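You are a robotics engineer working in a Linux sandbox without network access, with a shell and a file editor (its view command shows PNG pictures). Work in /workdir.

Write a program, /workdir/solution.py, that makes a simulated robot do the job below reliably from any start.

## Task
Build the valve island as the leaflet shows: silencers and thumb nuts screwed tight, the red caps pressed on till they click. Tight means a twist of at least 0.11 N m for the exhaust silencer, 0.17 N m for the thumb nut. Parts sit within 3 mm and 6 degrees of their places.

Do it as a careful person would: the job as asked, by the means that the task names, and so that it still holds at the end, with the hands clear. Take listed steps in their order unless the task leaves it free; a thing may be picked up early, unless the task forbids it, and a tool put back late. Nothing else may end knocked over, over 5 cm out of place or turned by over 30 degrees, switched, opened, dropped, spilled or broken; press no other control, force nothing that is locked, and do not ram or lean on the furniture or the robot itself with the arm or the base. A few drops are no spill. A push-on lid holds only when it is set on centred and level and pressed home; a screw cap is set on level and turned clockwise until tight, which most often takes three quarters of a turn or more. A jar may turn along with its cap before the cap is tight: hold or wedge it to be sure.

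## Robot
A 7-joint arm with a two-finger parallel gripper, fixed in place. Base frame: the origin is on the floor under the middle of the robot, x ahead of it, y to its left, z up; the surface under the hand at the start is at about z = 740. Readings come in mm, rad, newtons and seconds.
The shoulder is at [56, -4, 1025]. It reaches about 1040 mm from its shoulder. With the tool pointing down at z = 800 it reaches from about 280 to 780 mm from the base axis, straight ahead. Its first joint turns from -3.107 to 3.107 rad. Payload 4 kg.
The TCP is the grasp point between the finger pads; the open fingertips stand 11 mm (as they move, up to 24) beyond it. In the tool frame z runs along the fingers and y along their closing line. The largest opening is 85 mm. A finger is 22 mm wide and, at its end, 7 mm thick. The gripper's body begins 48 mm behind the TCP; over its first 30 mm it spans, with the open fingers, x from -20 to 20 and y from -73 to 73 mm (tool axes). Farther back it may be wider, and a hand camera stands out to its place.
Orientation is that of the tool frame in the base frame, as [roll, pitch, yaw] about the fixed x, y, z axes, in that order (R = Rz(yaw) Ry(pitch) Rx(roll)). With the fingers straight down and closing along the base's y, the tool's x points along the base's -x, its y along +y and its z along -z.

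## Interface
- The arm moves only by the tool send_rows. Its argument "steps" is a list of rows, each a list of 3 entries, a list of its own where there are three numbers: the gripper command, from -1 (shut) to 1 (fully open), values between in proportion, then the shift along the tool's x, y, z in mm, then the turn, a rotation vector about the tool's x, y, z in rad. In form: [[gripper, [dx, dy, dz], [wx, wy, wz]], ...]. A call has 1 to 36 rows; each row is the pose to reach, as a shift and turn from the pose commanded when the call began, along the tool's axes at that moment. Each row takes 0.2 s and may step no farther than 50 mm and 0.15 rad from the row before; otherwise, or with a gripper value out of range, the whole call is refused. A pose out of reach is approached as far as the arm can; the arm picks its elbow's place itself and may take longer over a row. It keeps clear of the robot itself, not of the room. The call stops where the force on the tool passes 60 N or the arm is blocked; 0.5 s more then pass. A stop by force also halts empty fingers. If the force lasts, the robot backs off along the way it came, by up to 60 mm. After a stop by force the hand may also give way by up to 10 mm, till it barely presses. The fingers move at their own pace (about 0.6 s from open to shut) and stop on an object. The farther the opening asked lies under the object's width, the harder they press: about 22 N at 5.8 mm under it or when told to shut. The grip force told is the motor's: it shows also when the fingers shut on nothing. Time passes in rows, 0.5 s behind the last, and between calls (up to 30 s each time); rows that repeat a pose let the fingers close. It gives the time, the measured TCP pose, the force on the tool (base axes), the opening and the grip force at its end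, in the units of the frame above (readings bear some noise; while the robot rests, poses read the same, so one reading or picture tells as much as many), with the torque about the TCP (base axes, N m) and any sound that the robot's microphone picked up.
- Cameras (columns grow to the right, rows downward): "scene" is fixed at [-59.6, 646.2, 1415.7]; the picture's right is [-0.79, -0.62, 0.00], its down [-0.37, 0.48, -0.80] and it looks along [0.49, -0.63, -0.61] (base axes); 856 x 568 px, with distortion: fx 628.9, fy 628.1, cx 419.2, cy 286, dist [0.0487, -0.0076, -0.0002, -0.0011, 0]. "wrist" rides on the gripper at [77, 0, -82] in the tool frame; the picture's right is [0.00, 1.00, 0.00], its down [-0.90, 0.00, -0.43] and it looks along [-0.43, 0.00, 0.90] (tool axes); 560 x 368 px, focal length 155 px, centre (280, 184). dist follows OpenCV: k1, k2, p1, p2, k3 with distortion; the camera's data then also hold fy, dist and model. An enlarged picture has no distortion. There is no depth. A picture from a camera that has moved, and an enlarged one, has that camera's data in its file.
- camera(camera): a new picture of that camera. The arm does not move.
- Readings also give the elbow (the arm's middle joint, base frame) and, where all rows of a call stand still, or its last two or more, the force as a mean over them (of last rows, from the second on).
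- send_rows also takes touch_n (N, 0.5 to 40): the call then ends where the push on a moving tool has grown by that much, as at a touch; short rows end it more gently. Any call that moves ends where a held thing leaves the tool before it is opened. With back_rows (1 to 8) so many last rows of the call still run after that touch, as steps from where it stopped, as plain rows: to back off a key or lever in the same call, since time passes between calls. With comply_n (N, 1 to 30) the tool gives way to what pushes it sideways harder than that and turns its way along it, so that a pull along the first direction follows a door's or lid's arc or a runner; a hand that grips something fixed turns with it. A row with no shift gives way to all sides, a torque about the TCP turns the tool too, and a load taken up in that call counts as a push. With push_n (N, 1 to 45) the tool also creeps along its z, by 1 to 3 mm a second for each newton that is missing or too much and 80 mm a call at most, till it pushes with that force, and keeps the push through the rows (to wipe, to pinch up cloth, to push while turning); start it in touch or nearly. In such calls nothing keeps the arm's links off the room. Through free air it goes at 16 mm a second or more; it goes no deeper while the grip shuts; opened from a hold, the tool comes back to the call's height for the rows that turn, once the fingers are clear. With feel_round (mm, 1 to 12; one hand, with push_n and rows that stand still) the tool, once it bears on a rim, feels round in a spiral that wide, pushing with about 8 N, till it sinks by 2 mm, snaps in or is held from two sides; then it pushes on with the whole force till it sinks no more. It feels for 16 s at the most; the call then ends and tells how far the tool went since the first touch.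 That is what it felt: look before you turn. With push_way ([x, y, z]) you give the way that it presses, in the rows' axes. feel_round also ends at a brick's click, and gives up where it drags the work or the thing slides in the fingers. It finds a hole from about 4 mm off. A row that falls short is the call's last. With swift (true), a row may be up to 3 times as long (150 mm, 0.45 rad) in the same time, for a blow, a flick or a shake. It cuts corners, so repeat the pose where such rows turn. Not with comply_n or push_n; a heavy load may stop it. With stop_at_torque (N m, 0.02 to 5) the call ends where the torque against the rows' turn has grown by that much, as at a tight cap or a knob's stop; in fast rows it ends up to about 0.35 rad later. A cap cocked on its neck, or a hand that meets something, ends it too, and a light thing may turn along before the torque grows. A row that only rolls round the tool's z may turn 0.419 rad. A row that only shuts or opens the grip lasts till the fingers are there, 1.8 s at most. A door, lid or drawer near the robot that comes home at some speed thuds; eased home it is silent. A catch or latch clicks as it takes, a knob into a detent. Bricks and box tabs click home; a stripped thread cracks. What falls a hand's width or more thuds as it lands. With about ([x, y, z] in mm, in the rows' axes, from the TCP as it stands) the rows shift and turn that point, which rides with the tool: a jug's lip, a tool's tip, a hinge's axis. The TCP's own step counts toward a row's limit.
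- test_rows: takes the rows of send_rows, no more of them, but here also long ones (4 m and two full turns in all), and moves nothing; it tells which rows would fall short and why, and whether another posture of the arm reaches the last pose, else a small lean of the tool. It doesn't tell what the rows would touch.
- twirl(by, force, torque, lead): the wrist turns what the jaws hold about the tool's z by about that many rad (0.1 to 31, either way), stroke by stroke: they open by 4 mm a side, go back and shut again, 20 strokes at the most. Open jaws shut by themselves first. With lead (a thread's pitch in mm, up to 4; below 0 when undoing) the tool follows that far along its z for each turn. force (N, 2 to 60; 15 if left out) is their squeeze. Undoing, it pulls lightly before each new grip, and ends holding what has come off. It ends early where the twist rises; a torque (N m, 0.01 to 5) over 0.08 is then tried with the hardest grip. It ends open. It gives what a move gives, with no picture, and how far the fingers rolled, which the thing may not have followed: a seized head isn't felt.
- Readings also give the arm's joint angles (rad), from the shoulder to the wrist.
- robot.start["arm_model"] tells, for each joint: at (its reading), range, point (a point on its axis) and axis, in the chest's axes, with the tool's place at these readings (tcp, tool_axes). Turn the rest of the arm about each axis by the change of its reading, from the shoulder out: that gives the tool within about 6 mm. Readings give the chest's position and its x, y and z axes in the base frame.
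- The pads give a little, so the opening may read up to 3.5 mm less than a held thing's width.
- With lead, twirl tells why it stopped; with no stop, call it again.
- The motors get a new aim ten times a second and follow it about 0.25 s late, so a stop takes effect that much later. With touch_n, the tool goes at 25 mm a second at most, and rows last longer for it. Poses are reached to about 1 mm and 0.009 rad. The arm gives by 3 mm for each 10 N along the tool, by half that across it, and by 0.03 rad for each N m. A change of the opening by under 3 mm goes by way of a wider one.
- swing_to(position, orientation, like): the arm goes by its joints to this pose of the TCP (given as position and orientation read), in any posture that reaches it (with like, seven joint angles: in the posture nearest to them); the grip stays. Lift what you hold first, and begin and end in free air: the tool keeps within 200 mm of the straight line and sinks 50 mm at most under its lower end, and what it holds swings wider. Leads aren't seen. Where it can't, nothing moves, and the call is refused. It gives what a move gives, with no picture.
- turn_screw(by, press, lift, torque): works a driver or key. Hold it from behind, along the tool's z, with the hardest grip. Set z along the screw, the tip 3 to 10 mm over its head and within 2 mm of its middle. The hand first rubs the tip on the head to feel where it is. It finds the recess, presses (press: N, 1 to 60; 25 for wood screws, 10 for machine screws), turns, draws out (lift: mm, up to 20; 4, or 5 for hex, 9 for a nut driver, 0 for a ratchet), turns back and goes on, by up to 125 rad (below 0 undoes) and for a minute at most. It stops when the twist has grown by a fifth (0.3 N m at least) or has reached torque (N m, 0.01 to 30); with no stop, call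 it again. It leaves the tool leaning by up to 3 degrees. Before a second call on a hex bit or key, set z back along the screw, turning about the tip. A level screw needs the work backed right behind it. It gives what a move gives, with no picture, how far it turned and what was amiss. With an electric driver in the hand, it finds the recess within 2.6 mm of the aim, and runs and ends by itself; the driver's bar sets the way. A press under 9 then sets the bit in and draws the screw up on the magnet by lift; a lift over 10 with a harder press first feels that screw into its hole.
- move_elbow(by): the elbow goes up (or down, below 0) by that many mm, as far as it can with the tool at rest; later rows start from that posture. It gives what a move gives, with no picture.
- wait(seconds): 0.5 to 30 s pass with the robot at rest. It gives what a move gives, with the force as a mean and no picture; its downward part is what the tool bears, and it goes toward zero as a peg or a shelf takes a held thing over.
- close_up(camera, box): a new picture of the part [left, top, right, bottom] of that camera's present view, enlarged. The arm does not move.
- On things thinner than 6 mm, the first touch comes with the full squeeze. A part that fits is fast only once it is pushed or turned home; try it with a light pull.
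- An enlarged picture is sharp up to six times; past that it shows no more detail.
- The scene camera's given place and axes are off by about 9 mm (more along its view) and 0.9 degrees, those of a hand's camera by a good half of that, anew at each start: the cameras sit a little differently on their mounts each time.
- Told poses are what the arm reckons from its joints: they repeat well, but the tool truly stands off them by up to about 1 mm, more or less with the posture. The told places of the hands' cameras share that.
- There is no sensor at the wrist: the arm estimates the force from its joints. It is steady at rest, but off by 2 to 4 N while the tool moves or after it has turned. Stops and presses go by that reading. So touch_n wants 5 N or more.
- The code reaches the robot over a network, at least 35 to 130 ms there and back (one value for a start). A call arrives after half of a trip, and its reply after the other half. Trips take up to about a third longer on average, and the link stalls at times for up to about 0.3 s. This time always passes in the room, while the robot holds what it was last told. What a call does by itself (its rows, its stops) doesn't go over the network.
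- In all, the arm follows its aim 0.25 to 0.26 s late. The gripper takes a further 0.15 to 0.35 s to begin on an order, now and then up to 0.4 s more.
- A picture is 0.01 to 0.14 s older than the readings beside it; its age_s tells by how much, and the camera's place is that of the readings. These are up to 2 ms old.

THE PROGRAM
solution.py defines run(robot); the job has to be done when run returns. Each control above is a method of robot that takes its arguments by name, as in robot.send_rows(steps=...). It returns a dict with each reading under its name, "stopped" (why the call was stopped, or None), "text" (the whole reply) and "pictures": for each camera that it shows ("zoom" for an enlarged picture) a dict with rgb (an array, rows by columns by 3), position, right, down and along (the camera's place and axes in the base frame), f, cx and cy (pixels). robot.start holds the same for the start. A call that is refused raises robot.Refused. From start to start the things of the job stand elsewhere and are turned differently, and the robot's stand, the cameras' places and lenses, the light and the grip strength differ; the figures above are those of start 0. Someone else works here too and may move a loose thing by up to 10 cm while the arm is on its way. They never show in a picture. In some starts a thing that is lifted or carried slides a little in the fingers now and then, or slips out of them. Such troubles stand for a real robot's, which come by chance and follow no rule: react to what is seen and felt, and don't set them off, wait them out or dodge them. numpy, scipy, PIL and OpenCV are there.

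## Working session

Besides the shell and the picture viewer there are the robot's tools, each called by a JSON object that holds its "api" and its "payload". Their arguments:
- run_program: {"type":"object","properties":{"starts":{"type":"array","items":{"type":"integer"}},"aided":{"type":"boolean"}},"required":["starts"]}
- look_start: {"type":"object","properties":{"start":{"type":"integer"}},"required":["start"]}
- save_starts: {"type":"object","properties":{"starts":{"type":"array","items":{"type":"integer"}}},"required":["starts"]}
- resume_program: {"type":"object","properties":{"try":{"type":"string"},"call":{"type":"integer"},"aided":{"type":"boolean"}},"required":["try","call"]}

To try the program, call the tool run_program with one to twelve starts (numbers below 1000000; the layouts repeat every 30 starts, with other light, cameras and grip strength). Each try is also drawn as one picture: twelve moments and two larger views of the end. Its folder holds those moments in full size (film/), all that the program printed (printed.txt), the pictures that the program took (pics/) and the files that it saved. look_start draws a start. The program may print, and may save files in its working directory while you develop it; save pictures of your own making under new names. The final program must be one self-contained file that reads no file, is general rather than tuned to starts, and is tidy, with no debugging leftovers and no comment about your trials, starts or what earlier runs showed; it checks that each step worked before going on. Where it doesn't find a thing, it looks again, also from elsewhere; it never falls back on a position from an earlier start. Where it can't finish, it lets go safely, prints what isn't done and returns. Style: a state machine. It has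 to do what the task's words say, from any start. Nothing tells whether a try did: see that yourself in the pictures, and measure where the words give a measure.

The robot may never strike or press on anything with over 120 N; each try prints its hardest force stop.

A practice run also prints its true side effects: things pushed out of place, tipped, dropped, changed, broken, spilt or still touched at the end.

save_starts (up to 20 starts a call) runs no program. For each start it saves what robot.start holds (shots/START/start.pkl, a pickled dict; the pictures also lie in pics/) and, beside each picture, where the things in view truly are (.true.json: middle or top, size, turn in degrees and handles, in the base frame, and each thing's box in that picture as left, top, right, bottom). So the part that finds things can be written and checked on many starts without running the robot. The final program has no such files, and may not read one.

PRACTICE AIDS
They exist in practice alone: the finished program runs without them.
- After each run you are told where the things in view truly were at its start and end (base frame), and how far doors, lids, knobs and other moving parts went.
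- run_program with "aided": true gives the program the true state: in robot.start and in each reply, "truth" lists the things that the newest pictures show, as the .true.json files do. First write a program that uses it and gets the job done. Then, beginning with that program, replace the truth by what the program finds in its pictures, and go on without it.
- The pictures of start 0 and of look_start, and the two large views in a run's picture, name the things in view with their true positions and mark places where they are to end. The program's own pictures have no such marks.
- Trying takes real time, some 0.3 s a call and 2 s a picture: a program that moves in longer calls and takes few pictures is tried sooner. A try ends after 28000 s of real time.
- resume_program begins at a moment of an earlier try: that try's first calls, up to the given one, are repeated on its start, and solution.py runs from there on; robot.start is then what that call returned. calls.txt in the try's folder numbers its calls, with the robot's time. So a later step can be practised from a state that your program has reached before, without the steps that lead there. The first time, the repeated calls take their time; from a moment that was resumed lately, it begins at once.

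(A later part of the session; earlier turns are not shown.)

```bash
cd /workdir; cat src/g_plan.py
```

```text
# ---------------------------------------------------------------- grasps

# Where the pads take a part: the height on its axis and how far the fingertips go past it.
BOX_BITES = [(17, 7), (14, 3), (10, 0)]
BITES = {SILENCER: [(15, 2.5), (13, 0.5)], NUT: [(13, 4), (11.5, 0.5)], COIL: [(16, 4), (12, 0.5)],
         CAP: [(9, 3), (9, 1.3), (6.5, -0.5)], BAR: [(4, 2), (5, 0)],
         GREEN: BOX_BITES, ORANGE: BOX_BITES, BLOCK: BOX_BITES}
TILTS = np.radians([0] + [s * tilt for tilt in (7, 15, 25, 35, 45, 55, 62) for s in (1, -1)])
# The (aside, cant) of grasps: plain ones first, then those for a part in a corner or far away.
STYLES = [[(0, 0)], [(5, 0), (-5, 0), (0, 0.15), (0, -0.15)], [(8, 0), (-8, 0), (0, 0.3), (0, -0.3)]]
LEAST_GAP = 1.2
RELEASE = 8.0
SWING_HEIGHT = 200.0


class Grasp:
    """A way to hold a part, and the pose to which it is then taken.

    The pads may come aside from its middle, or at a cant that their squeeze takes out."""

    def __init__(self, part, axis, approach, bite, aside=0.0, cant=0.0):
        height, depth = bite
        self.part, self.width = part, np.ptp(part.shape.corners @ axis)
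        tips = pose(height * Z + depth * approach, np.c_[np.cross(axis, approach), axis, approach])
        back = shift(aside, 0, -fingertip(self.width))
        self.hold, self.take = tips @ back, tips @ turn(cant * X) @ back
        self.opening = self.goal = None
        self.seeming = np.eye(4)  # where the camera sees the held part, against where it is
        self.final = False

    @property
    def tool(self):
        return self.part.place @ self.take


def closing_axes(part):
    """The lines, in a part's frame, along which the pads can lie flat against it."""
    up = part.place[2, :3]
    if not part.kind.round:
        axes = [axis for axis in (Y, X, Z) if abs(axis @ up) < 0.5
                and np.ptp(part.shape.corners @ axis) < 60]
    elif abs(up[2]) > 0.95:
        axes = [rot(angle * Z) @ X for angle in np.arange(12) * np.pi / 12]
    else:
        axes = [unit(np.cross(Z, up))] + [Z] * int(abs(up[2]) < 0.3)
    return [sign * axis for axis in axes for sign in (1, -1)]


class Planner:
    """Chooses grasps, set-down places and ways that keep the hand off everything."""

    def __init__(self, arm, bench):
        self.arm, self.bench = arm, bench
        self.tried = []  # tool poses of earlier picks, which are not readily taken again

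    def crowding(self, tool, gaps, part=None):
        """A cost for the hand being near things at these openings; infinite if it touches."""
        cost = 0.0
        for gap in gaps:
            hand = hand_shape(round(gap))
            room = self.bench.clearances(hand, tool, but=part)
            if min(room.min(), hand.heights(tool)[0] - self.bench.level) < LEAST_GAP:
                return np.inf
            cost = max(cost, np.sum(ramp(room, 7, 0) ** 2))
        return cost

    def pick_cost(self, grasp):
        """A cost for taking a part so; it also sets how wide the fingers come."""
        tool, part = grasp.tool, grasp.part
        if not self.arm.enters(tool):
            return np.inf
        costs = {}
        for spare, extra in ((13, 0.0), (7, 0.25)):
            opening = grasp.width + spare
            if gap_between(hand_shape(round(opening)), tool, part.shape, part.place) > LEAST_GAP:
                costs[opening] = extra + self.crowding(tool, (opening, grasp.width), part)
                if costs[opening] < 0.25:
                    break
        grasp.opening = min(costs, key=costs.get, default=None)
        cost = costs.get(grasp.opening, np.inf) + 0.5 * sum(
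            norm((tool - other)[:3, 3]) < 3 and norm(rotvec(inverse(tool) @ other)) < 0.1
            for other in self.tried)
        for back in (25, 50):
            if cost < np.inf:
                cost += 0.2 * self.crowding(tool @ shift(z=-back), (grasp.opening,), part)
        return cost

    def turning(self, tool):
        """A small cost for turning the hand from where it is, and far round."""
        return (0.08 * abs(self.arm.spin(tool) - self.arm.spin(self.arm.aim))
                + 0.06 * abs(self.arm.spin(tool)))

    def seat_for(self, grasp, seat):
        """The cheapest (cost, pose) of a held part on its seat; round ones may be turned."""
        kind = grasp.part.kind
        turns = [turn(k * np.pi / 12 * Z) for k in range(24)] if kind.round else [
            twin for twin in kind.twins if twin[2, 2] > 0]
        options = []
        for goal in (seat @ change for change in turns):
            tool = goal @ grasp.hold
            if self.arm.reaches(tool):
                options.append((0.1 * abs(self.arm.spin(tool)), goal))
        best = (np.inf, None)
        for cost, goal in sorted(options, key=lambda option: option[0]):
            if cost < best[0]:
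                cost += self.crowding(goal @ grasp.hold, (grasp.width + RELEASE,), grasp.part)
                best = min(best, (cost, goal), key=lambda option: option[0])
        return best

    def direct(self, part, seat):
        """A grasp from straight above that can take a standing part to its seat, or None."""
        if not part.upright:
            return None
        grasps = [(0.3 * k, Grasp(part, axis, -Z, bite))
                  for k, bite in enumerate(BITES[part.kind][:1 + (part.kind is CAP)])
                  for axis in closing_axes(part) if part.kind.round or abs(axis[1]) > 0.9]
        best = (np.inf, None)
        for cost, grasp in sorted(((cost + self.turning(grasp.tool), grasp)
                                   for cost, grasp in grasps), key=lambda option: option[0]):
            if cost < best[0]:
                cost += self.pick_cost(grasp)
            if cost < best[0]:
                _, grasp.goal = self.seat_for(grasp, seat)
                grasp.final = True
                best = best if grasp.goal is None else (cost, grasp)
        return best[1]

    def free_spots(self, part):
        """Points of open bench within easy reach, the handiest first."""
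        spots = [self.bench.at(x, y) for x in range(-200, 440, 30)
                 for y in (-160, -125, -90, 90, 125, 160)]
        spots = [spot for spot in spots if 300 < norm(self.arm.outward(spot)) < 680]
        room = np.min([thing.shape.distance(apply(inverse(thing.place), np.add(spots, 5 * Z)))
                       for thing in self.bench.things(but=part)], axis=0)
        ways = norm(np.subtract(spots, part.middle)) + norm(np.subtract(spots, self.bench.at(0, 0)))
        return [spots[k] for k in np.argsort(ways - 8 * np.minimum(room, 70)) if room[k] > 40]

    def ways_to_lie(self, grasp):
        """The (cost, orientation) in which a held part can be set down, best upright."""
        part, axis = grasp.part, grasp.hold[:3, 1]
        ups = [(rest @ twin)[2, :3] for rest in part.kind.rests for twin in part.kind.twins]
        if part.kind.round:
            level = unit(np.cross(Z, axis)) if abs(axis[2]) < 0.5 else unit(part.place[2, :3] * (1, 1, 0))
            ups = [up[2] * Z + sign * norm(up[:2]) * level for up in ups for sign in (1, -1)]
        for up in ups:
            standing = Thing(part.kind, turn(bend(up, Z))).place[2, 2]
            place = pose(rotation=part.place[:3, :3] @ rot(bend(up, part.place[2, :3])))
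            tilt = np.arccos(np.clip(-(place @ grasp.hold)[2, 2], -1, 1))
            if abs(up @ axis) < 0.1 and tilt < 1.15:
                yield tilt ** 2 + (0 if standing > 0.95 else 6 - 3 * standing), place

    def set_down_for(self, grasp, orientation, spots):
        """The cheapest (cost, pose) on the bench for a held part in an orientation."""
        shape = grasp.part.shape
        base = pose(-apply(orientation, shape.middle) * (1, 1, 0)
                    - shape.heights(orientation)[0] * Z) @ orientation
        fall = max(LEAST_GAP + 0.5 - hand_shape(round(grasp.width)).heights(base @ grasp.hold)[0], 0)
        if fall > (0.5 if grasp.part.kind in (SILENCER, NUT) else 5) or not len(spots):
            return np.inf, None
        holds = [grasp.hold]
        if abs(base[2, 2]) < 0.9:  # the hand must then lean over the top end, to stand it up
            top = heading(base[:, 2])
            tool = pointing_down(apply(base, shape.middle), top, 0.8 * rot(top * Z) @ Y)
            holds.append(inverse(base) @ tool @ shift(z=-15))
        turned = np.array([shift(z=fall) @ turn(k * np.pi / 8 * Z) @ base for k in range(16)])
        goals = (np.array([pose(spot) for spot in spots])[:, None] @ turned).reshape(-1, 4, 4)
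        costs = 0.1 * (np.arange(len(goals)) // 16) + np.max(
            [np.where(self.arm.enters(tools), abs(self.arm.spin(tools)), np.inf)
             + awkward(self.arm.posture(tools)) for tools in (goals @ hold for hold in holds)], axis=0)
        for k in np.argsort(costs)[:80]:
            if costs[k] < np.inf and all(self.free(grasp, goals[k], 15, hold) for hold in holds):
                return 0.1 * fall, goals[k]
        return np.inf, None

    def free(self, grasp, goal, room, hold):
        """Whether a part has room at a goal, with the hand at a hold on it."""
        hand = hand_shape(round(grasp.width + 14))
        return (self.bench.clearances(grasp.part.shape, goal, but=grasp.part).min() > room
                and self.bench.clearances(hand, goal @ hold, but=grasp.part).min() > room / 2)

    def lay_down(self, grasp, spots):
        """The cheapest (cost, pose) on the bench for a part as it is held."""
        for cost, lie in sorted(self.ways_to_lie(grasp), key=lambda option: option[0]):
            extra, goal = self.set_down_for(grasp, lie, spots)
            if goal is not None:
                return cost + extra, goal
        return np.inf, None

    def grasps(self, part, styles):
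        """The (cost, grasp) of all the grasps of a part that are within reach."""
        down = -part.place[2, :3]
        for axis, tilt, (k, bite), style in product(closing_axes(part), TILTS,
                                                    enumerate(BITES[part.kind]), styles):
            approach = rot(tilt * axis) @ unit(down - axis * (down @ axis))
            if abs(axis[2]) > 0.9:
                bite = (part.shape.middle[2], bite[1])
            grasp = Grasp(part, axis, approach, bite, *style)
            if self.arm.reaches(grasp.tool):
                yield tilt ** 2 + 0.3 * abs(tilt) + 0.15 * k + self.turning(grasp.tool), grasp

    def restage(self, part):
        """A grasp that sets a part down in the open, upright if it can be, or None."""
        spots = self.free_spots(part)
        for styles in STYLES:
            options = [(cost + extra, grasp, lie) for cost, grasp in self.grasps(part, styles)
                       for extra, lie in self.ways_to_lie(grasp)]
            best, picks = (np.inf, None), {}
            for cost, grasp, lie in sorted(options, key=lambda option: option[0]):
                if cost < best[0]:
                    if grasp not in picks:
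                        picks[grasp] = self.pick_cost(grasp)
                    cost += picks[grasp]
                if cost < best[0]:
                    extra, goal = self.set_down_for(grasp, lie, spots)
                    if cost + extra < best[0]:
                        best, grasp.goal = (cost + extra, grasp), goal
            if best[1]:
                return best[1]
        return None

    # ways

    def sight(self, eye, point, yaw):
        """A tool pose with the camera as near as it can be to eye, and point in its picture."""
        level = pointing_down((0, 0, 0), yaw)
        inward = -unit(self.arm.outward(point))
        for rise, pull in product((0, 40, 100, 200), (0, 20, -20, 40, -40, -80, *range(60, 520, 20))):
            place = eye + rise * Z + pull * inward
            tool = turn(bend(level[:3, :3] @ unit(Z - 0.2 * X), unit(point - place))) @ level
            tool[:3, 3] = place - tool[:3, :3] @ CAMERA_MOUNT[:3, 3]
            if self.arm.reaches(tool) and self.room(tool, FULL_GAP, None) > 20:
                return tool
        raise Trouble("no place to look from")

    def above(self, point, height, yaw=None):
        """A tool pose that looks down on a point."""
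        yaw = heading(self.arm.outward(point)) if yaw is None else yaw
        return self.sight(point + height * (Z + 0.2 * rot(yaw * Z)[:, 0]), point, yaw)

    def bodies(self, tool, gap, held):
        yield hand_shape(round(gap)), tool
        if held:
            yield held.part.shape, tool @ inverse(held.hold)

    def room(self, tool, gap, held):
        return min(self.bench.clearances(*body).min() for body in self.bodies(tool, gap, held))

    def raised(self, tool, gap, held, height, backwards):
        """The tool lifted, straight up or along its own axis, till all is above a height."""
        lowest = min(shape.heights(place)[0] for shape, place in self.bodies(tool, gap, held))
        way = -tool[:3, 2] if backwards else Z
        return pose(way / way[2] * max(self.bench.level + height - lowest, 0)) @ tool

    def swing_ends(self, tool, held):
        """A leaning pose raised into free air, and the pose there that points straight down."""
        leaning = self.raised(tool, FULL_GAP, held, SWING_HEIGHT, False)
        point = leaning[:3, 3]
        spin = np.clip(self.arm.posture(leaning)[6], -2, 2)
        return leaning, pointing_down(point, heading(self.arm.outward(point)) + spin)

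    def way(self, target, held):
        """Poses that lead up, over all things, and down to a target."""
        arm, gap = self.arm, held.width if held else max(self.arm.gap, self.arm.opening)
        for height, backwards in product((80, 112, 150, 210, 290), (True, False)):
            up, over = (self.raised(tool, gap, held, height, backwards)
                        for tool in (arm.aim, target))
            across = arm.sweep(up, over, finer=3)
            lift = arm.line(arm.aim, up, 10)
            start = self.room(arm.aim, gap, held)
            if (all(self.room(tool, gap, held) > 9 for tool in across)
                    and all(self.room(tool, gap, held) > min(start, 3) - 0.5 for tool in lift)):
                rise = arm.line(arm.aim, up, 25) + [up] if len(lift) > 1 else []
                sink = [over] + arm.line(over, target, 25) if over[2, 3] > target[2, 3] + 1 else []
                return rise + arm.sweep(up if rise else arm.aim, over if sink else target) + sink
        raise Trouble("no free way")
```

```bash
cd /workdir; sed -n 1,420p src/h_job.py
```

```text
# ---------------------------------------------------------------- the leaflet


class Mount:
    """How a kind of part goes on, with the features that show its seat to the camera.

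    Level is the seat's height on the manifold. Rim and entered are heights of the part's foot
    above the seat: where it stands if it misses the hole, and under which it is surely in.
    A part that would hide its seat from the camera is first held aside."""

    def __init__(self, level, rim, entered, *features, pitch=0.0, torque=0.0, aside=0.0):
        self.level, self.rim, self.entered = level, rim, entered
        self.pitch, self.torque, self.aside = pitch, torque, aside
        self.features = Kind("seat", None, Shape(*features, spacing=1), loose=False)


def pin(radius, height, chamfer, at=(0, 0)):
    return lathe((radius, 0), (radius, height - chamfer), (radius - chamfer, height), at=at)


POCKET = Mount(0.0, POCKET_DEPTH, 2.0, *[spot(4.4, 0, (0, y)) for y in (-14, 0, 14)])
MOUNTS = {
    SILENCER: Mount(-8.4, 8.4, 7.0, spot(6, 8.4), pitch=1.34, torque=0.17),
    GREEN: POCKET, ORANGE: POCKET, BLOCK: POCKET,
    BAR: Mount(28.0, 16.0, 3.0, *[pin(3, 16, 0.7, (x, 0)) for x, _ in STUDS], aside=-16.0),
    NUT: Mount(36.0, 8.0, 7.2, pin(3, 8, 0.7), pitch=1.0, torque=0.23),
    COIL: Mount(28.0, 34.0, 3.0, pin(4.5, 34, 1.1)),
    CAP: Mount(52.6, 9.4, 3.0, pin(4.5, 9.4, 1.1))}


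class Seat:
    """A place on the manifold for one part."""

    def __init__(self, kind, where, x, y):
        self.kind, self.mount, self.name = kind, MOUNTS[kind], f"{kind.name} {where}"
        self.local = shift(x, y, self.mount.level)
        self.thing = None


def leaflet():
    """The seats in the leaflet's order."""
    seats = [Seat(SILENCER, f"in port {n + 1}", *at) for n, at in enumerate(PORTS)]
    seats += [Seat(kind, f"in pocket {n + 1}", POCKETS[n], 0)
              for kind, n in ((GREEN, 0), (GREEN, 3), (ORANGE, 1), (ORANGE, 4), (BLOCK, 2))]
    seats += [Seat(BAR, "on the studs", 0, STUDS[0][1])]
    seats += [Seat(NUT, f"on stud {n + 1}", *at) for n, at in enumerate(STUDS)]
    return seats + [Seat(kind, f"on valve {n + 1}", POCKETS[n], STEM[1])
                    for kind in (COIL, CAP) for n in (0, 1, 3, 4)]


# ---------------------------------------------------------------- the state machine

BENCH_HEIGHT = 740.0
STANDOFF = 55.0  # from a part, for the last look before taking it
HOVER = 30.0  # over a rim, for the last look before fitting
NUT_GAP = 0.6  # left under a nut till both are on, so that the bar stays level
MOST_STATES = 150  # for one item of the agenda
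MOST_TROUBLES = 8


class Job:
    """The state machine. Each state is a method that returns the next one, or None at the end."""

    def __init__(self, robot):
        self.robot, self.arm = robot, Arm(robot)
        self.bench = self.plan = None
        self.seats, self.agenda = leaflet(), []
        for seat in self.seats:
            self.agenda += self.items_for(seat)
        self.seat = self.part = self.grasp = self.held = None
        self.last_seen = {}  # where a part of a kind went missing
        self.searches = dict.fromkeys(PARTS, 0)
        self.states = self.troubles = 0
        self.surveyed = self.audited = False

    def items_for(self, seat):
        """The (state, seat) items that put a part on and make it fast."""
        items = [(self.fetch, seat)]
        if seat.kind is SILENCER:
            items.append((self.tighten, seat))
        elif seat.kind is NUT:
            items.append((self.run_down, seat))
            first, second = (other for other in self.seats if other.kind is NUT)
            if seat is second or second.thing:
                items += [(self.tighten, nut) for nut in (first, second, first)]
        return items

    def run(self):
        state = self.locate
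        while state:
            self.states += 1
            try:
                state = state()
            except (Trouble, self.robot.Refused) as trouble:
                print(f"{state.__name__}: {trouble}")
                self.troubles += 1
                state = None if state == self.finish else self.recover
            if state and (self.troubles > MOST_TROUBLES or self.states > MOST_STATES):
                state = self.finish
        if self.agenda:
            print("Not done:", ", ".join(dict.fromkeys(seat.name for _, seat in self.agenda)))

    # helpers

    def move(self, target):
        """Goes over everything to a pose. The wrist passes its dead point by a swing, high up."""
        arm, plan = self.arm, self.plan
        if awkward(arm.joints):
            leaning, plumb = plan.swing_ends(arm.aim, self.held)
            arm.follow(plan.way(leaning, self.held))
            arm.swing_to(plumb, plumb)
        if awkward(arm.posture(target)):
            leaning, plumb = plan.swing_ends(target, self.held)
            arm.go(plan.way(plumb, self.held))
            arm.swing_to(leaning, target)
        arm.go(plan.way(target, self.held))
        arm.raise_elbow()

    def slide(self, target, step=15.0):
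        """Goes straight to a pose nearby."""
        self.arm.go(self.arm.line(self.arm.aim, target, step))

    def lower(self, target, step=2.0, slack=np.inf):
        """Goes straight toward a pose till it touches, which must be within slack of the pose.

        The force reading is noisy in motion, so an earlier touch is felt for a second time."""
        for _ in range(2):
            self.arm.straight(target, step, touch_n=7)
            if self.held and not self.holding():
                raise Trouble("the part has left the fingers")
            if norm(self.arm.tool[:3, 3] - target[:3, 3]) < slack:
                return
        raise Trouble("something is in the way")

    def holding(self):
        return abs(self.arm.gap - self.held.width) < 3.5

    def in_hand(self):
        return Thing(self.held.part.kind, self.arm.tool @ inverse(self.held.hold))

    def place_of(self, seat):
        return self.bench.manifold.place @ seat.local

    def close_look(self, thing):
        return self.arm.look(thing.middle, 1.0 if thing.kind is BAR else 3.0)

    def study(self, point, reach, zoom):
        """Takes a picture and brings what is known about a point up to date."""
        view = self.arm.look(point, zoom)
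        self.bench.update(view.behind([self.in_hand()] if self.held else []), point, reach)
        return view

    def done(self):
        """Strikes the present item off the agenda."""
        state, seat = self.agenda.pop(0)
        print(f"Done: {state.__name__.replace('_', ' ')} the {seat.name}")
        self.states = self.troubles = 0
        return self.choose

    def lose(self, kind, point):
        """Notes where a part went missing; the search for it begins there."""
        self.last_seen[kind], self.searches[kind] = point, 0

    def missing(self):
        """Whether fewer loose parts of the present kind are known than are still needed."""
        kind = self.seat.kind
        return len(self.bench.parts(kind)) < sum(seat.kind is kind and not seat.thing
                                                 for seat in self.seats)

    # getting to know the bench

    def locate(self):
        """Spots the manifold in a wide picture; after a failure it looks from elsewhere."""
        arm = self.arm
        if self.troubles:
            azimuth = 0.35 * (self.troubles // 2) * (-1) ** self.troubles
            x, y, _ = arm.shoulder + 450 * rot(azimuth * Z)[:, 0]
            arm.follow(arm.sweep(arm.aim, pointing_down((x, y, BENCH_HEIGHT + 340), azimuth)))
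        middle = np.array([400, 0, BENCH_HEIGHT + MANIFOLD_HEIGHT])
        mark, place = spot_manifold(arm.look(), middle, 800, np.radians(np.arange(0, 180, 4)), 2.5)
        if mark < 0.2:
            raise Trouble("the manifold is not in sight")
        if place[:3, 1] @ arm.outward(place[:3, 3]) < 0:
            place = place @ turn(np.pi * Z)
        self.bench = Bench(place)
        self.plan = Planner(arm, self.bench)
        return self.calibrate

    def calibrate(self):
        """Looks at the manifold from several sides to learn its pose and the camera's."""
        arm, guess = self.arm, self.bench.frame
        middle, views = guess[:3, 3], []
        for quarter, ahead, aside, height in ((0, 55, 0, 270), (0, 120, 0, 200), (1, 40, 70, 200),
                                              (1, 40, -70, 200), (2, -30, 0, 210)):
            yaw = heading(guess[:, 0]) + quarter * np.pi / 2
            self.move(self.plan.sight(middle + rot(yaw * Z) @ (ahead, aside, height), middle, yaw))
            views.append(arm.look(middle, 2.0))
        traces = [trace for trace in (trace_rings(view, guess) for view in views) if trace]
        if len(traces) < 4:
            raise Trouble("the manifold's pockets do not show")
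        correction, place, misfit = calibrate(traces)
        if misfit > 1.5:
            raise Trouble("the views of the manifold disagree")
        arm.correction, arm.tint = correction, arm.tint * colour_cast(views[0])
        for view in views:
            view.pose = view.told @ correction
        self.bench.frame, self.bench.manifold.place = place, facing_front(place, views)
        return self.survey

    def survey(self):
        """Looks over the whole bench from high up."""
        bench, wide, close = self.bench, [], []
        yaw = heading(bench.frame[:, 1])
        for x, (y, eye) in product((380, 0, -400), ((-20, 55), (280, 120))):
            self.move(self.plan.sight(bench.at(x, eye, 400), bench.at(x, y), yaw))
            wide.append(self.arm.look())
            close.append((self.arm.look(bench.at(x, y), 2.2), bench.at(x, y)))
        bench.find_scenery(wide)
        for view, point in close:
            bench.discover(view, point, 380)
        self.surveyed, self.states, self.troubles = True, 0, 0
        return self.choose

    def search(self):
        """Looks from three sides at one more part of the bench, first where a part was lost."""
        bench, kind, views = self.bench, self.seat.kind, []
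        around = self.last_seen.get(kind)
        points = [bench.at(x, y) for x in range(-500, 520, 200) for y in (-120, 70, 260)]
        if around is not None:
            points += [np.r_[around[:2], bench.level], bench.at(-90, 0), bench.at(90, 0)]
            points.sort(key=lambda point: norm(point - around))
        if self.searches[kind] >= 2 * len(points):
            return self.finish
        lap, index = divmod(self.searches[kind], len(points))
        point, known = points[index], len(bench.parts(kind))
        self.searches[kind] += 1
        for spin in np.array([-2.0, 0.0, 2.0]) * np.copysign(1 - 0.3 * lap, -self.arm.joints[6]):
            yaw = heading(self.arm.outward(point)) + spin
            self.move(self.plan.sight(point + rot(yaw * Z) @ (90, 0, 260), point, yaw))
            if not bench.find_scenery([]):
                bench.find_scenery([self.arm.look()])
            views.append(self.study(point + 20 * Z, 240, 1.8))
            if len(bench.parts(kind)) > known:
                return self.choose
        bench.find_askew(kind, views, point)
        return self.choose

    # taking a part

    def choose(self):
        if not self.agenda:
            return self.audit
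        state, self.seat = self.agenda[0]
        return state

    def fetch(self):
        """Chooses a loose part for the present seat. A lost one may be in the way, so it is sought."""
        kind, goal = self.seat.kind, self.place_of(self.seat)[:3, 3]
        parts, intruders = self.bench.parts(kind), self.bench.intruders()
        if not parts or kind in self.last_seen and self.missing() and self.searches[kind] < 3:
            return self.search
        self.part = min(parts, key=lambda part: (
            part not in intruders, norm(part.middle - goal) + 400 * (not part.upright)))
        return self.inspect

    def refind(self):
        """Takes the part of the chosen kind that is nearest now; gives how far off it is."""
        kind, before = self.part.kind, self.part.middle
        parts = self.bench.parts(kind)
        self.part = min(parts, key=lambda part: norm(part.middle - before), default=self.part)
        off = norm(self.part.middle - before) if parts else np.inf
        if off > 40:
            self.lose(kind, before)
        return off

    def inspect(self):
        """Looks at the chosen part and its neighbours from above; twice if it is not plain."""
        point = self.part.middle
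        height, zoom = (260, 1.6) if self.part.kind is BAR else (210, 1.8)
        self.move(self.plan.above(point, height))
        first = self.study(point, 150, zoom)
        if self.refind() > 40:
            return self.choose
        if not self.part.upright or self.part.mark < 0.75:
            yaw = heading(self.arm.outward(point)) + np.pi / 2
            self.move(self.plan.sight(point + rot(yaw * Z) @ (120, 0, 170), point, yaw))
            self.bench.check(self.part, [self.arm.look(point, 1.5 * zoom), first], afresh=True)
            if self.refind() > 40:
                return self.choose
        return self.decide

    def decide(self):
        """Plans a grasp that fits the part, or else one that moves it or what is in its way."""
        part = self.part
        self.grasp = part.kind is self.seat.kind and self.plan.direct(part, self.place_of(self.seat))
        near = sorted((other for other in self.bench.loose
                       if other.kind in PARTS and norm(other.middle - part.middle) < 110),
                      key=lambda other: norm(other.middle - part.middle))
        for other in dict.fromkeys(self.bench.intruders() + near):
            if not self.grasp:
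                self.part, self.grasp = other, self.plan.restage(other)
        if not self.grasp:
            raise Trouble(f"no way to take the {part.kind.name}")
        return self.pick

    def pick(self):
        """Looks once more from close by, then takes the part."""
        arm, grasp, part = self.arm, self.grasp, self.part
        arm.opening = grasp.opening
        self.move(grasp.tool @ shift(z=-STANDOFF))
        self.study(part.middle, 70, 1.2 if part.kind is BAR else 2.4)
        if self.refind() > 4:
            return self.choose
        if self.part is not part or self.plan.pick_cost(grasp) == np.inf:
            return self.decide
        arm.opening = grasp.opening
        self.plan.tried.append(grasp.tool)
        self.slide(grasp.tool @ shift(z=-STANDOFF + 8))
        self.lower(grasp.tool, 5.0, slack=2.5)
        return self.grip

    def grip(self):
        """Shuts the fingers if the part is still between them, and notes how it sits there."""
        arm, grasp, part = self.arm, self.grasp, self.part
        view = self.close_look(part).behind(self.bench.screens(but=part))
        mark, share = judge(part.kind, settle(part.kind, part.place, [view], (1.3, 0.8)).place, view)
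        if mark < 0.5 and share > 0.4:
            raise Trouble(f"the {part.kind.name} is not between the fingers")
        arm.grip(0.0)
        if abs(arm.gap - grasp.width) > 3.5:
            raise Trouble(f"the fingers shut to {arm.gap} mm, not on the {part.kind.name}")
        view = self.close_look(part)
        x, _, z = (inverse(grasp.tool) @ view.tool)[:3, 3]
        place = view.tool @ inverse(grasp.hold @ shift(x, 0, z))
        level = rot(heading(view.tool[:3, 1]) * Z)
        place = refine(part.shape, place, [view], (0, 1, 0, 0, 0, 0), level, (1.5, 0.8, 0.6))
        grasp.hold = inverse(place) @ view.tool
        grasp.seeming = inverse(place) @ fit_in_hand(part.shape, place, view)
        self.bench.loose.remove(part)
        self.held = grasp
        return self.carry if grasp.final else self.set_down

    def gauge(self, view):
        """Measures how the part sits in the fingers; gives how far it has slid and turned."""
        held = self.held
        expected = view.tool @ inverse(held.hold)
        place = find_in_hand(held.part.kind, expected @ held.seeming, view)
        if place is None:
            raise Trouble("the part does not show in the fingers")
        place = place @ inverse(held.seeming)
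        held.hold = inverse(place) @ view.tool
        middle = held.part.shape.middle
        return (view.tool[:3, :3].T @ (apply(place, middle) - apply(expected, middle)),
                norm(rotvec(place @ inverse(expected))))

    def release(self, spare=RELEASE):
        """Opens the fingers a little and draws them back."""
        arm, width, self.held = self.arm, self.held.width, None
        arm.ease()
        arm.grip(width + spare)
        self.slide(arm.aim @ shift(z=-STANDOFF))

    def set_down(self):
        """Sets the held part down on open bench."""
        held = self.held
        self.move(shift(z=HOVER) @ held.goal @ held.hold)
        slid, turned = self.gauge(self.study(held.goal[:3, 3], 90, 1.6))
        if turned > 0.1 or norm(slid) > 2 or not self.plan.free(held, held.goal, 6, held.hold):
            return self.unload
        self.slide(shift(z=6) @ held.goal @ held.hold)
        self.lower(shift(z=-2.5) @ held.goal @ held.hold, slack=9.0)
        fall = held.part.shape.heights(held.goal)[0] - self.bench.level
        self.part = Thing(held.part.kind, shift(z=-fall) @ held.goal)
        self.bench.loose.append(self.part)
        self.release(14)
        return self.inspect if self.part.kind is self.seat.kind else self.choose

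    def unload(self):
        """Chooses where to set down a part that cannot go where it was meant to."""
        held = self.held
        held.part.place = self.arm.tool @ inverse(held.hold)
        _, held.goal = self.plan.lay_down(held, self.plan.free_spots(held.part))
        if held.goal is None:
            raise Trouble("no place to set the part down")
        held.final = False
        return self.set_down

    # fitting it

    def carry(self):
        """Brings the part over its seat, and measures both in one picture."""
        held, mount = self.held, self.seat.mount
        over = (mount.rim + HOVER) * Z + mount.aside * self.bench.manifold.place[:3, 1]
        self.move(pose(over) @ held.goal @ held.hold)
        middle = (self.in_hand().middle + held.goal[:3, 3]) / 2
        view = self.arm.look(middle, 1.4 if self.seat.kind is BAR else 3.0)
        slid, turned = self.gauge(view)
        x, _, _ = inverse(held.hold)[:3, 3]
        tilt = np.arccos(min(-held.hold[2, 2], 1.0))
        if tilt > 0.15 or (mount.pitch and (tilt > 0.04 or abs(x) > 1.2)):
            return self.unload
        _, place = self.sight_seat(view.behind([self.in_hand()]))
        held.goal = pose(place[:3, 3], (place @ inverse(self.place_of(self.seat)) @ held.goal)[:3, :3])
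        if self.plan.crowding(held.goal @ held.hold, (held.width + RELEASE,)) == np.inf:
            return self.unload
        return self.insert

    def sight_seat(self, view):
        """The mark of the present seat's features in a view, and their pose."""
        seat, expected = self.seat, self.place_of(self.seat)
        features = seat.mount.features
        view = view.behind(thing for thing in self.bench.fitted if thing.kind is not BAR
                           and norm(thing.middle[:2] - expected[:2, 3]) > 20)
        spin = 0.004 * (seat.kind is BAR)
        place = refine(features.shape, expected, [view], (0.7, 0.7, 0, 0, 0, spin))
        mark = judge(features, place, view)[0] * (norm((place - expected)[:3, 3]) < 3)
        return mark, place if mark > 0.4 else expected

    def height(self):
        """How high the held part's foot is above its seat."""
```

```bash
cd /workdir; sed -n '421,$p' src/h_job.py
```

```text
        return self.in_hand().place[2, 3] - self.held.goal[2, 3]

    def insert(self):
        """Lowers the part till it bears, feeling round for the hole if it stands on the rim."""
        arm, held, mount = self.arm, self.held, self.seat.mount
        seated, arm.clicked = held.goal @ held.hold, False
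        self.slide(shift(z=mount.rim + HOVER - 5) @ seated)
        self.lower(shift(z=mount.rim + 4) @ seated, 5.0, slack=3.5)
        self.lower(shift(z=-2.5) @ seated)
        if self.height() > mount.entered:
            arm.push(8, feel_round=2)
            if not self.holding():
                raise Trouble("the part has left the fingers")
        if self.height() > mount.entered:
            self.slide(shift(z=HOVER) @ arm.tool)
            self.troubles += 0.5
            return self.carry
        return self.screw_on if mount.pitch else self.snap_on if held.part.kind is CAP else self.leave

    def screw_on(self):
        """Gives the part its first turns."""
        self.arm.push(6)
        self.arm.twirl(3 * np.pi, lead=self.seat.mount.pitch, torque=self.seat.mount.torque)
        return self.leave

    def snap_on(self):
        """Presses the held cap home; if it has not clicked, it is pressed again later."""
        self.arm.push(10)
        if not self.arm.clicked:
            self.agenda.insert(1, (self.press, self.seat))
        return self.leave

    def presume(self, height):
        """Takes the part to be on its seat, and puts a check of that on the agenda."""
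        seat = self.seat
        seat.thing = Thing(seat.kind, shift(z=height) @ self.place_of(seat))
        self.bench.fitted.append(seat.thing)
        self.agenda[0] = (self.check, seat)

    def leave(self):
        """Lets go of the part on its seat."""
        self.presume(max(self.height(), 0) if self.seat.mount.pitch else 0.0)
        self.release()
        return self.check

    def check(self):
        """Sees that the part is on its seat: from where the hand is, or else from two sides."""
        highest = self.seat.mount.entered + 1
        if self.seen_seated([self.close_look(self.seat.thing)], highest) is None:
            self.measure(highest)
        return self.done()

    def seen_seated(self, views, highest):
        """The height of the part on the present seat, or None if the views do not show it there."""
        thing, mount = self.seat.thing, self.seat.mount
        bare = mount is POCKET and any(self.sight_seat(view)[0] > 0.8 for view in views)
        views = self.bench.screened(views, thing.middle, but=thing)
        if views and not bare:
            seen = find_seated(thing, views)
            off = (inverse(self.place_of(self.seat)) @ seen.place)[:3, 3]
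            if (seen.mark > 0.5 and norm(off[:2]) < 2.5 and seen.place[2, 2] > 0.997
                    and -2.5 < off[2] < highest):
                thing.place = seen.place if mount.pitch else thing.place
                return off[2]
        return None

    def measure(self, highest):
        """The height of the part on the present seat, seen from two opposite sides."""
        seat, views = self.seat, []
        point = seat.thing.middle
        for spin in sorted((-np.pi / 2, np.pi / 2), key=lambda spin: abs(spin - self.arm.joints[6])):
            yaw = heading(self.arm.outward(point)) + spin
            self.move(self.plan.sight(point + rot(yaw * Z) @ (77, 0, 160), point, yaw))
            views.append(self.close_look(seat.thing))
        height = self.seen_seated(views, highest)
        if height is None:
            self.bench.fitted.remove(seat.thing)
            seat.thing = None
            self.lose(seat.kind, point)
            self.agenda = self.items_for(seat) + [item for item in self.agenda if item[1] is not seat]
            raise Trouble(f"the {seat.name} is not in its place")
        return height

    # making it fast

    def screw(self, angle):
        """Turns the part on the present seat; True if it became tight."""
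        arm, seat = self.arm, self.seat
        grasp, point = Grasp(seat.thing, Y, -Z, BITES[seat.kind][0]), seat.thing.place[:3, 3]
        tool = pointing_down(point + grasp.hold[2, 3] * Z, heading(arm.outward(point)) + np.pi / 2)
        arm.opening = grasp.width + 11
        self.move(tool @ shift(z=-STANDOFF))
        self.slide(tool @ shift(z=-25))
        self.lower(tool, 5.0, slack=2.5)
        twist = arm.twirl(angle, lead=seat.mount.pitch, torque=seat.mount.torque)
        self.slide(arm.aim @ shift(z=-STANDOFF))
        return twist >= seat.mount.torque - 0.04

    def run_down(self):
        """Turns a nut down till it nearly meets the bar."""
        way = self.measure(self.seat.mount.rim) - NUT_GAP
        if way < 0.5:
            return self.done()
        self.screw(min(way / self.seat.mount.pitch * 2 * np.pi, 15))
        return self.run_down

    def tighten(self):
        """Turns a part till the twist is reached with the part down on its seat."""
        tight = self.screw(15)
        if self.measure(self.seat.mount.rim) < (2.5 if self.seat.kind is SILENCER else 1.5) and tight:
            return self.done()
        if tight:
            raise Trouble(f"the {self.seat.name} jams above its seat")
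        return self.tighten

    def press(self):
        """Presses a cap that has not clicked with the shut fingers."""
        arm, seat = self.arm, self.seat
        top = seat.thing.place[:3, 3] + (2 * CAP.shape.half[2] + fingertip(0)) * Z
        tool = pointing_down(top, heading(self.bench.frame[:, 0]))
        arm.opening = 0.0
        self.move(shift(z=15) @ tool)
        self.lower(shift(z=-5) @ tool)
        arm.push(32, rows=12)
        self.slide(shift(z=STANDOFF) @ arm.tool)
        arm.grip(30.0)
        self.measure(1.5)
        return self.done()

    # the end, and troubles

    def audit(self):
        """Checks once more that the parts which hold the others on are all in place."""
        if self.audited:
            return self.finish
        self.audited = True
        self.agenda = [(self.check, seat) for seat in self.seats if seat.kind in (SILENCER, NUT, CAP)]
        self.move(self.plan.above(self.bench.at(0, 0, 80), 200, heading(self.bench.frame[:, 1])))
        return self.choose

    def recover(self):
        """Frees the hand after a trouble and goes on from what is then seen."""
        arm = self.arm
        if not self.surveyed:
            return self.locate
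        if self.held and self.holding():
            arm.straight(shift(z=HOVER) @ arm.tool)
            return self.unload
        if self.held:
            point = arm.tool[:3, 3]
            self.lose(self.held.part.kind, point)
            if self.held.final and norm((point - self.held.goal[:3, 3])[:2]) < 15:
                self.presume(0.0)
            self.held = None
        arm.grip(min(max(arm.opening, arm.gap + 10), FULL_GAP))
        arm.straight(arm.tool @ shift(z=-STANDOFF))
        return self.choose

    def finish(self):
        """Lets go of anything held and takes the hand clear."""
        arm = self.arm
        if self.held and self.holding():
            arm.straight(shift(z=-200) @ arm.aim, 5.0, touch_n=7)
            arm.grip(self.held.width + RELEASE)
        rise = max(BENCH_HEIGHT + 250 - arm.aim[2, 3], 0)
        arm.straight(shift(z=rise) @ arm.aim)


def run(robot):
    Job(robot).run()
```

```bash
cd /workdir; cat tmp/lib.py tmp/dev.py tmp/inject.py tmp/ed.py tmp/tr.sh tmp/f.sh; ls runs | tail -30
```

```text
import glob
exec(''.join(open(f).read() for f in sorted(glob.glob('src/[a-z]_*.py'))))
exec(open('tmp/data.py').read())
import time
def draw(view,things,up=1,gamma=.75,im=None,col=(0,255,255),shown=True):
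    if im is None: im=cv2.resize((255*np.clip(view.rgb/255,0,1)**gamma).astype(np.uint8),None,fx=up,fy=up,interpolation=cv2.INTER_CUBIC)
    for sh,pl in things:
        t=Trace(sh,pl,view); ok=view.shows(t.points) if shown else np.ones(len(t.points),bool)
        d=t.steps@pl[:3,:3].T*.3
        for a,b in zip(view.project((t.points-d)[ok]),view.project((t.points+d)[ok])):
            if abs(a).max()<3000 and abs(b).max()<3000: cv2.line(im,tuple((((a+.5)*up-.5)*16).astype(int).tolist()),tuple((((b+.5)*up-.5)*16).astype(int).tolist()),col,1,cv2.LINE_AA,4)
    return im
class Run:
    def __init__(s,name):
        s.dir='runs/'+name; s.log=pickle.load(open(s.dir+'/log.pkl','rb')); s.calls=[c for c in s.log if isinstance(c[2],dict)]
        s.C,s.tint=np.eye(4),np.ones(3)
    def picture(s,n):
        rep=s.calls[n][2]; k='zoom' if 'zoom' in rep['pictures'] else 'wrist'; p=dict(rep['pictures'][k])
        p['rgb']=cv2.imread(sorted(glob.glob(s.dir+'/pics/*.png'),key=lambda f:int(f.split('/')[-1].split('_')[0]))[2+s.pics().index(n)])[...,::-1].copy(); return p
    def view(s,n): return View(s.picture(n),s.C,s.tint,next(c[2]['finger_gap'] for c in s.calls[n::-1] if 'finger_gap' in c[2]))
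    def pics(s): return [n for n,c in enumerate(s.calls) if c[0] in('camera','close_up')]
def calibrated(name):
    R=Run(name); P=R.pics()
    m,M=spot_manifold(R.view(P[0]),np.array([400,0,771.]),800,np.radians(np.arange(0,180,4)),2.5)
    if M[:2,1]@M[:2,3]<0: M=M@turn(np.pi*Z)
    V=[R.view(n) for n in P[1:6]]
    R.C,R.M,_=calibrate([t for t in (trace_rings(v,M) for v in V) if t]); R.tint=colour_cast(V[0]); return R
KINDS={k.name+str(k.colour):k for k in [*PARTS,MANIFOLD,TRAY,BIN,LEAFLET,HOLDER,REST,*STRAYS.values()]}
class Stop(BaseException): pass
class Fake:
    Refused=KeyError
    def __init__(s,R,stop): s.R,s.n,s.stop=R,0,stop; s.start=dict(R.calls[0][2]); s.start['pictures']={'wrist':dict(s.start['pictures']['wrist'],rgb=np.zeros((368,560,3)))}
    def __getattr__(s,name):
        def call(**k):
            s.n+=1
            if s.n>s.stop: raise Stop
            c=s.R.calls[s.n]; assert c[0]==name,(s.n,c[0],name); rep=dict(c[2])
            if name in('camera','close_up'): rep['pictures']={'zoom' if name=='close_up' else 'wrist':s.R.picture(s.n)}
            return rep
        return call
def snap(J):
    t=lambda x:(x.kind.name+str(x.kind.colour),x.place,x.mark); b=J.bench
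    return dict(frame=b.frame,manifold=b.manifold.place,scenery=[t(x) for x in b.scenery],fitted=[t(x) for x in b.fitted],loose=[t(x) for x in b.loose],
      arm={k:v for k,v in vars(J.arm).items() if k not in('robot','reply')},part=J.part and t(J.part),seat=J.seat and J.seats.index(J.seat),
      grasp=J.grasp and {k:v for k,v in vars(J.grasp).items() if k!='part'},held=bool(J.held))
def restore(R,S):
    J=Job(Fake(R,0)); vars(J.arm).update(S['arm']); J.bench=b=Bench(S['frame']); b.manifold.place=S['manifold']; T=lambda x:Thing(KINDS[x[0]],x[1],x[2])
    b.scenery,b.fitted,b.loose=([T(x) for x in S[k]] for k in('scenery','fitted','loose')); J.plan=Planner(J.arm,b)
    if S['part']: p=T(S['part']); J.part=next((x for x in b.loose if norm(x.middle-p.middle)<.1),p)
    if S['seat'] is not None: J.seat=J.seats[S['seat']]
    if S['grasp']: J.grasp=Grasp(J.part,Y,-Z,(1,1)); vars(J.grasp).update(S['grasp']); J.held=J.grasp if S['held'] else None
    R.C,R.tint=J.arm.correction,J.arm.tint
    return J
def replay(name,n):
    R=Run(name); J=Job(Fake(R,n))
    try: J.run()
    except Stop: pass
    except Exception as e: print('EXC',e)
    pickle.dump(snap(J),open(f'tmp/snap_{name}_{n}.pkl','wb'))
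def at(name,n):
    R=Run(name); f=f'tmp/snap_{name}_{n}.pkl'
    if glob.glob(f): return R,restore(R,pickle.load(open(f,'rb')))
    S=pickle.load(open(R.dir+'/snaps.pkl','rb')); return R,restore(R,S[max(k for k in S if k<=n)])
def loc(J,P): return inverse(J.bench.frame)@P


# ---- dev wrapper
import pickle as _pk, time as _time, traceback as _tb, builtins as _bi
_LOG=[]; _T=open('trace.txt','w',buffering=1); _N=[0]; _J=[None]; _P=[0]
def _w(*a): _bi.print(*a,file=_T)
def print(*a):
    _w('PRINT',*a)
    _P[0]+=not str(a[0]).startswith('Done')
    if not str(a[0]).startswith('Done') and (_P[0]<3 or 'Not' in a[0]): _bi.print(_N[0],' '.join(map(str,a))[:50])
def _r(v,n=1): return np.round(np.asarray(v,float),n).tolist()
class _Robot:
    def __init__(s,r): s.r=r; s.start=r.start; s.Refused=r.Refused; _LOG.append(('start',{},s.strip(r.start)))
    def strip(s,rep):
        rep=dict(rep); rep['pictures']={k:{a:b for a,b in p.items() if a!='rgb'} for k,p in (rep.get('pictures') or {}).items()}; return rep
    def __getattr__(s,name):
        def call(**k):
            try: rep=getattr(s.r,name)(**k)
            except s.Refused as e:
                _LOG.append((name,k,str(e))); _w('   REFUSED',name,e); raise
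            _N[0]+=1; _LOG.append((name,k,s.strip(rep)))
            o={a:(round(b,2) if isinstance(b,float) else b) for a,b in k.items() if a not in('steps','camera')}
            if name in('camera','close_up'): _w('   #%d'%_N[0],name,k.get('box','')); return rep
            J=_J[0]; p=np.array(rep['position'])
            if J and J.bench: p=apply(inverse(J.bench.frame),p+J.arm.bias)
            _w('   #%d t%.0f'%(_N[0],rep['clock']),name[:5],len(k.get('steps',[])),o or '',_r(p),'gap',rep['finger_gap'],'F',_r(rep.get('mean force') or rep['contact_force']),'j3 %.2f j7 %.2f'%(rep['joint angles'][2],rep['joint angles'][6]),
               *['%s: %s'%(a,str(rep[a])[:70]) for a in('stopped','heard','fingers rolled','the tool went since the first touch') if rep.get(a)])
            return rep
        return call
_S={}
def snap(J):
    t=lambda x:(x.kind.name+str(x.kind.colour),x.place,x.mark); b=J.bench
    return dict(frame=b.frame,manifold=b.manifold.place,scenery=[t(x) for x in b.scenery],fitted=[t(x) for x in b.fitted],loose=[t(x) for x in b.loose],
      arm={k:v for k,v in vars(J.arm).items() if k not in('robot','reply')},part=J.part and t(J.part),seat=J.seat and J.seats.index(J.seat),
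      grasp=J.grasp and {k:v for k,v in vars(J.grasp).items() if k!='part'},held=bool(J.held))
def _loc(P): return inverse(_J[0].bench.frame)@P
def _th(t): return '%s%s %.2f %s'%(t.kind.name,'' if t.upright else '(L)',t.mark,_r(_loc(t.place)[:3,3],0))
def _wrap(obj,name,before=None,after=None):
    f=getattr(obj,name) if obj else globals()[name]
    def g(*a,**k):
        if before: before(*a,**k)
        out=f(*a,**k)
        if after: after(out,*a,**k)
        return out
    g.__name__=name
    setattr(obj,name,g) if obj else globals().__setitem__(name,g)
def _state(n):
    def b(J):
        if J.bench: _S[_N[0]]=_pk.loads(_pk.dumps(snap(J)))
        _w('%s [%s] cpu %.0f'%(n,J.seat.name if J.seat else '',_time.process_time()), _th(J.part) if J.part and n in('inspect','decide','pick') else '')
    return b
for _n in 'locate calibrate survey search inspect decide pick grip set_down unload carry insert screw_on snap_on leave check run_down tighten press audit recover finish'.split():
    if hasattr(Job,_n): _wrap(Job,_n,_state(_n))
_wrap(Job,'survey',after=lambda o,J:_w('  BENCH',_r(J.bench.frame[:3,3]),'; '.join(_th(t) for t in J.bench.scenery+sorted(J.bench.loose,key=lambda t:t.kind.name))))
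_wrap(None,'calibrate',after=lambda o,tr:_w('  CAL',len(tr),_r(o[0][:3,3]),_r(rotvec(o[0]),3),'misfit %.2f'%o[2]))
_wrap(Job,'decide',after=lambda o,J:_w('  GRASP final',J.grasp.final,'open %.0f'%J.grasp.opening,'tilt %.0f'%np.degrees(np.arccos(min(1,-J.grasp.tool[2,2]))),'goal',_r(_loc(J.grasp.goal)[:3,3],0),'up %.1f'%J.grasp.goal[2,2],'' if np.allclose(J.grasp.hold,J.grasp.take) else 'CANT'))
_wrap(Job,'gauge',after=lambda o,J,v:_w('  GAUGE',J.held.part.kind.name,_r(o[0],2),'%.3f'%o[1],'mark %.2f'%judge(J.held.part.kind,v.tool@inverse(J.held.hold),v)[0]))
_wrap(Job,'sight_seat',after=lambda o,J,v:_w('  SEAT',J.seat.kind.name,_r((inverse(J.place_of(J.seat))@o[1])[:2,3],2),'%.2f'%o[0]))
_wrap(Job,'height',after=lambda o,J:_w('  HEIGHT',J.seat.kind.name,'%.1f'%o,'off',_r((_loc(J.in_hand().place)-_loc(J.held.goal))[:2,3],2)))
_wrap(None,'find_seated',after=lambda o,t,v:_w('  SEATED',t.kind.name,len(v),'%.2f'%o.mark,_r((inverse(_J[0].place_of(_J[0].seat))@o.place)[:3,3],2),'tilt %.1f'%np.degrees(np.arccos(min(1,o.place[2,2])))))
_wrap(Job,'grip',after=lambda o,J:_w('  SEEMING',J.part.kind.name,_r(J.held.hold[:3,:3].T@(apply(J.held.seeming,J.part.shape.middle)-J.part.shape.middle),2),'hold',_r(J.held.hold[:3,3],2)))
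_wrap(None,'identify_askew',after=lambda o,v,p,k:_w('  ASKEW',_r(apply(inverse(_J[0].bench.frame),p),0),len(v),_th(o[0]),'up %.2f'%o[0].place[2,2]))
def run(robot):
    try:
        _J[0]=Job(_Robot(robot)); _J[0].run()
    except Exception:
        _w(_tb.format_exc()); _bi.print('CRASH',_tb.format_exc()[-120:])
    finally:
        _pk.dump(_LOG,open('log.pkl','wb')); _pk.dump(_S,open('snaps.pkl','wb'))
# ---- dev only: lets parts fall over the manifold, to practise the recovery
_old_get=_Robot.__getattr__; _I=dict(n=0,rng=None,per={},state=None)
def _get(s,name):
    call=_old_get(s,name)
    if name!='send_rows': return call
    def send(**k):
        J=_J[0]
        if _I['rng'] is None:
            _I['rng']=np.random.default_rng(int(abs(sum(s.start['position']))*10)+SEED); _I['k0']=_I['rng'].integers(*FIRST)
        st=k['steps']
        if J and J.held and _I['state']=='carry' and len(st)>6 and len(k)==1 and J.seats.index(J.seat)>=_I['k0'] and _I['per'].get(J.seat.name,0)<1:
            P=[_loc(J.arm.aim@pose(r[1]))[:3,3] for r in st]; ks=[i for i,p in enumerate(P) if abs(p[0])<150 and abs(p[1])<50 and i>1]
            if ks:
                i=int(_I['rng'].choice(ks)); _I['per'][J.seat.name]=1; _I['n']+=1; g=float(min(2*(J.held.width+8)/85-1,1))
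                _w('INJECT',J.seat.name,_r(P[i],0))
                rows=[[g if j>=i-1 else r[0],r[1],r[2]] for j,r in enumerate((st+[st[-1]]*2)[:i+2])]
                call(steps=rows); rep=call(steps=[[-1,[0,0,0],[0,0,0]]]); rep['stopped']='the held thing left the tool (injected)'; return rep
        return call(**k)
    return send
_Robot.__getattr__=_get
for _n in 'carry set_down insert recover'.split(): _wrap(Job,_n,(lambda n: lambda J:_I.__setitem__('state',n))(_n))
_search,_fetch=Job.search,Job.fetch
def search(J): return J.finish if J.searches[J.seat.kind]>=8 else _search(J)
def fetch(J): return J.finish if _I['n']>=MOST and J.seat.name not in _I['per'] else _fetch(J)
Job.search,Job.fetch=search,fetch
SEED,FIRST,MOST=1,(0,15),4
def sub(f,a,b):
    f='/workdir/src/'+{'a':'a_base','b':'b_shapes','c':'c_view','d':'d_arm','e':'e_find','f':'f_bench','g':'g_plan','h':'h_job'}[f]+'.py'
    s=open(f).read(); assert s.count(a)==1,(f,a,s.count(a)); open(f,'w').write(s.replace(a,b))
#!/bin/bash
# tr.sh run from to
awk -v a=$2 -v b=$3 '{ if (match($0,/^   #[0-9]+/)) n=substr($0,5,RLENGTH-4)+0; if (n>=a && n<=b) print }' runs/$1/trace.txt | grep -v 'close_up\|camera $' | sed -e 's/stopped: stopped in row/STOP/; s/the force on the tool changed by as much as was aske/touch/; s/send_ //; s/, /,/g' | cut -c1-${4:-150}
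#!/bin/bash
tmp/ev.sh $1 ${2:-0} ${3:-9999} 80 | sed 's/carry: the held thing left the tool (injected)/-/' | grep -v '^[0-9]* -$' | uniq -f1 | awk '{printf "%s | ", $0} END {print ""}' | sed 's/green valve/GV/g; s/orange valve/OV/g; s/silencer/SIL/g; s/blanking block/BLK/g; s/clamp bar/BAR/g; s/thumb nut/NUT/g; s/red cap/CAP/g; s/is not in its place/NOT/g; s/ open / o/g; s/ tilt / t/g; s/ goal / /g; s/  */ /g' | cut -c1-${4:-1000}
014_start2
014_start3
014_start6
014_start7
014_start8
014_start9
015_start1
015_start11
015_start13
015_start14
015_start15
015_start16
015_start17
015_start18
015_start2
015_start4
015_start5
015_start8
016_start1
016_start2
017_start1
017_start13
017_start14
017_start15
017_start16
017_start17
017_start19
017_start2
017_start4
017_start8
```

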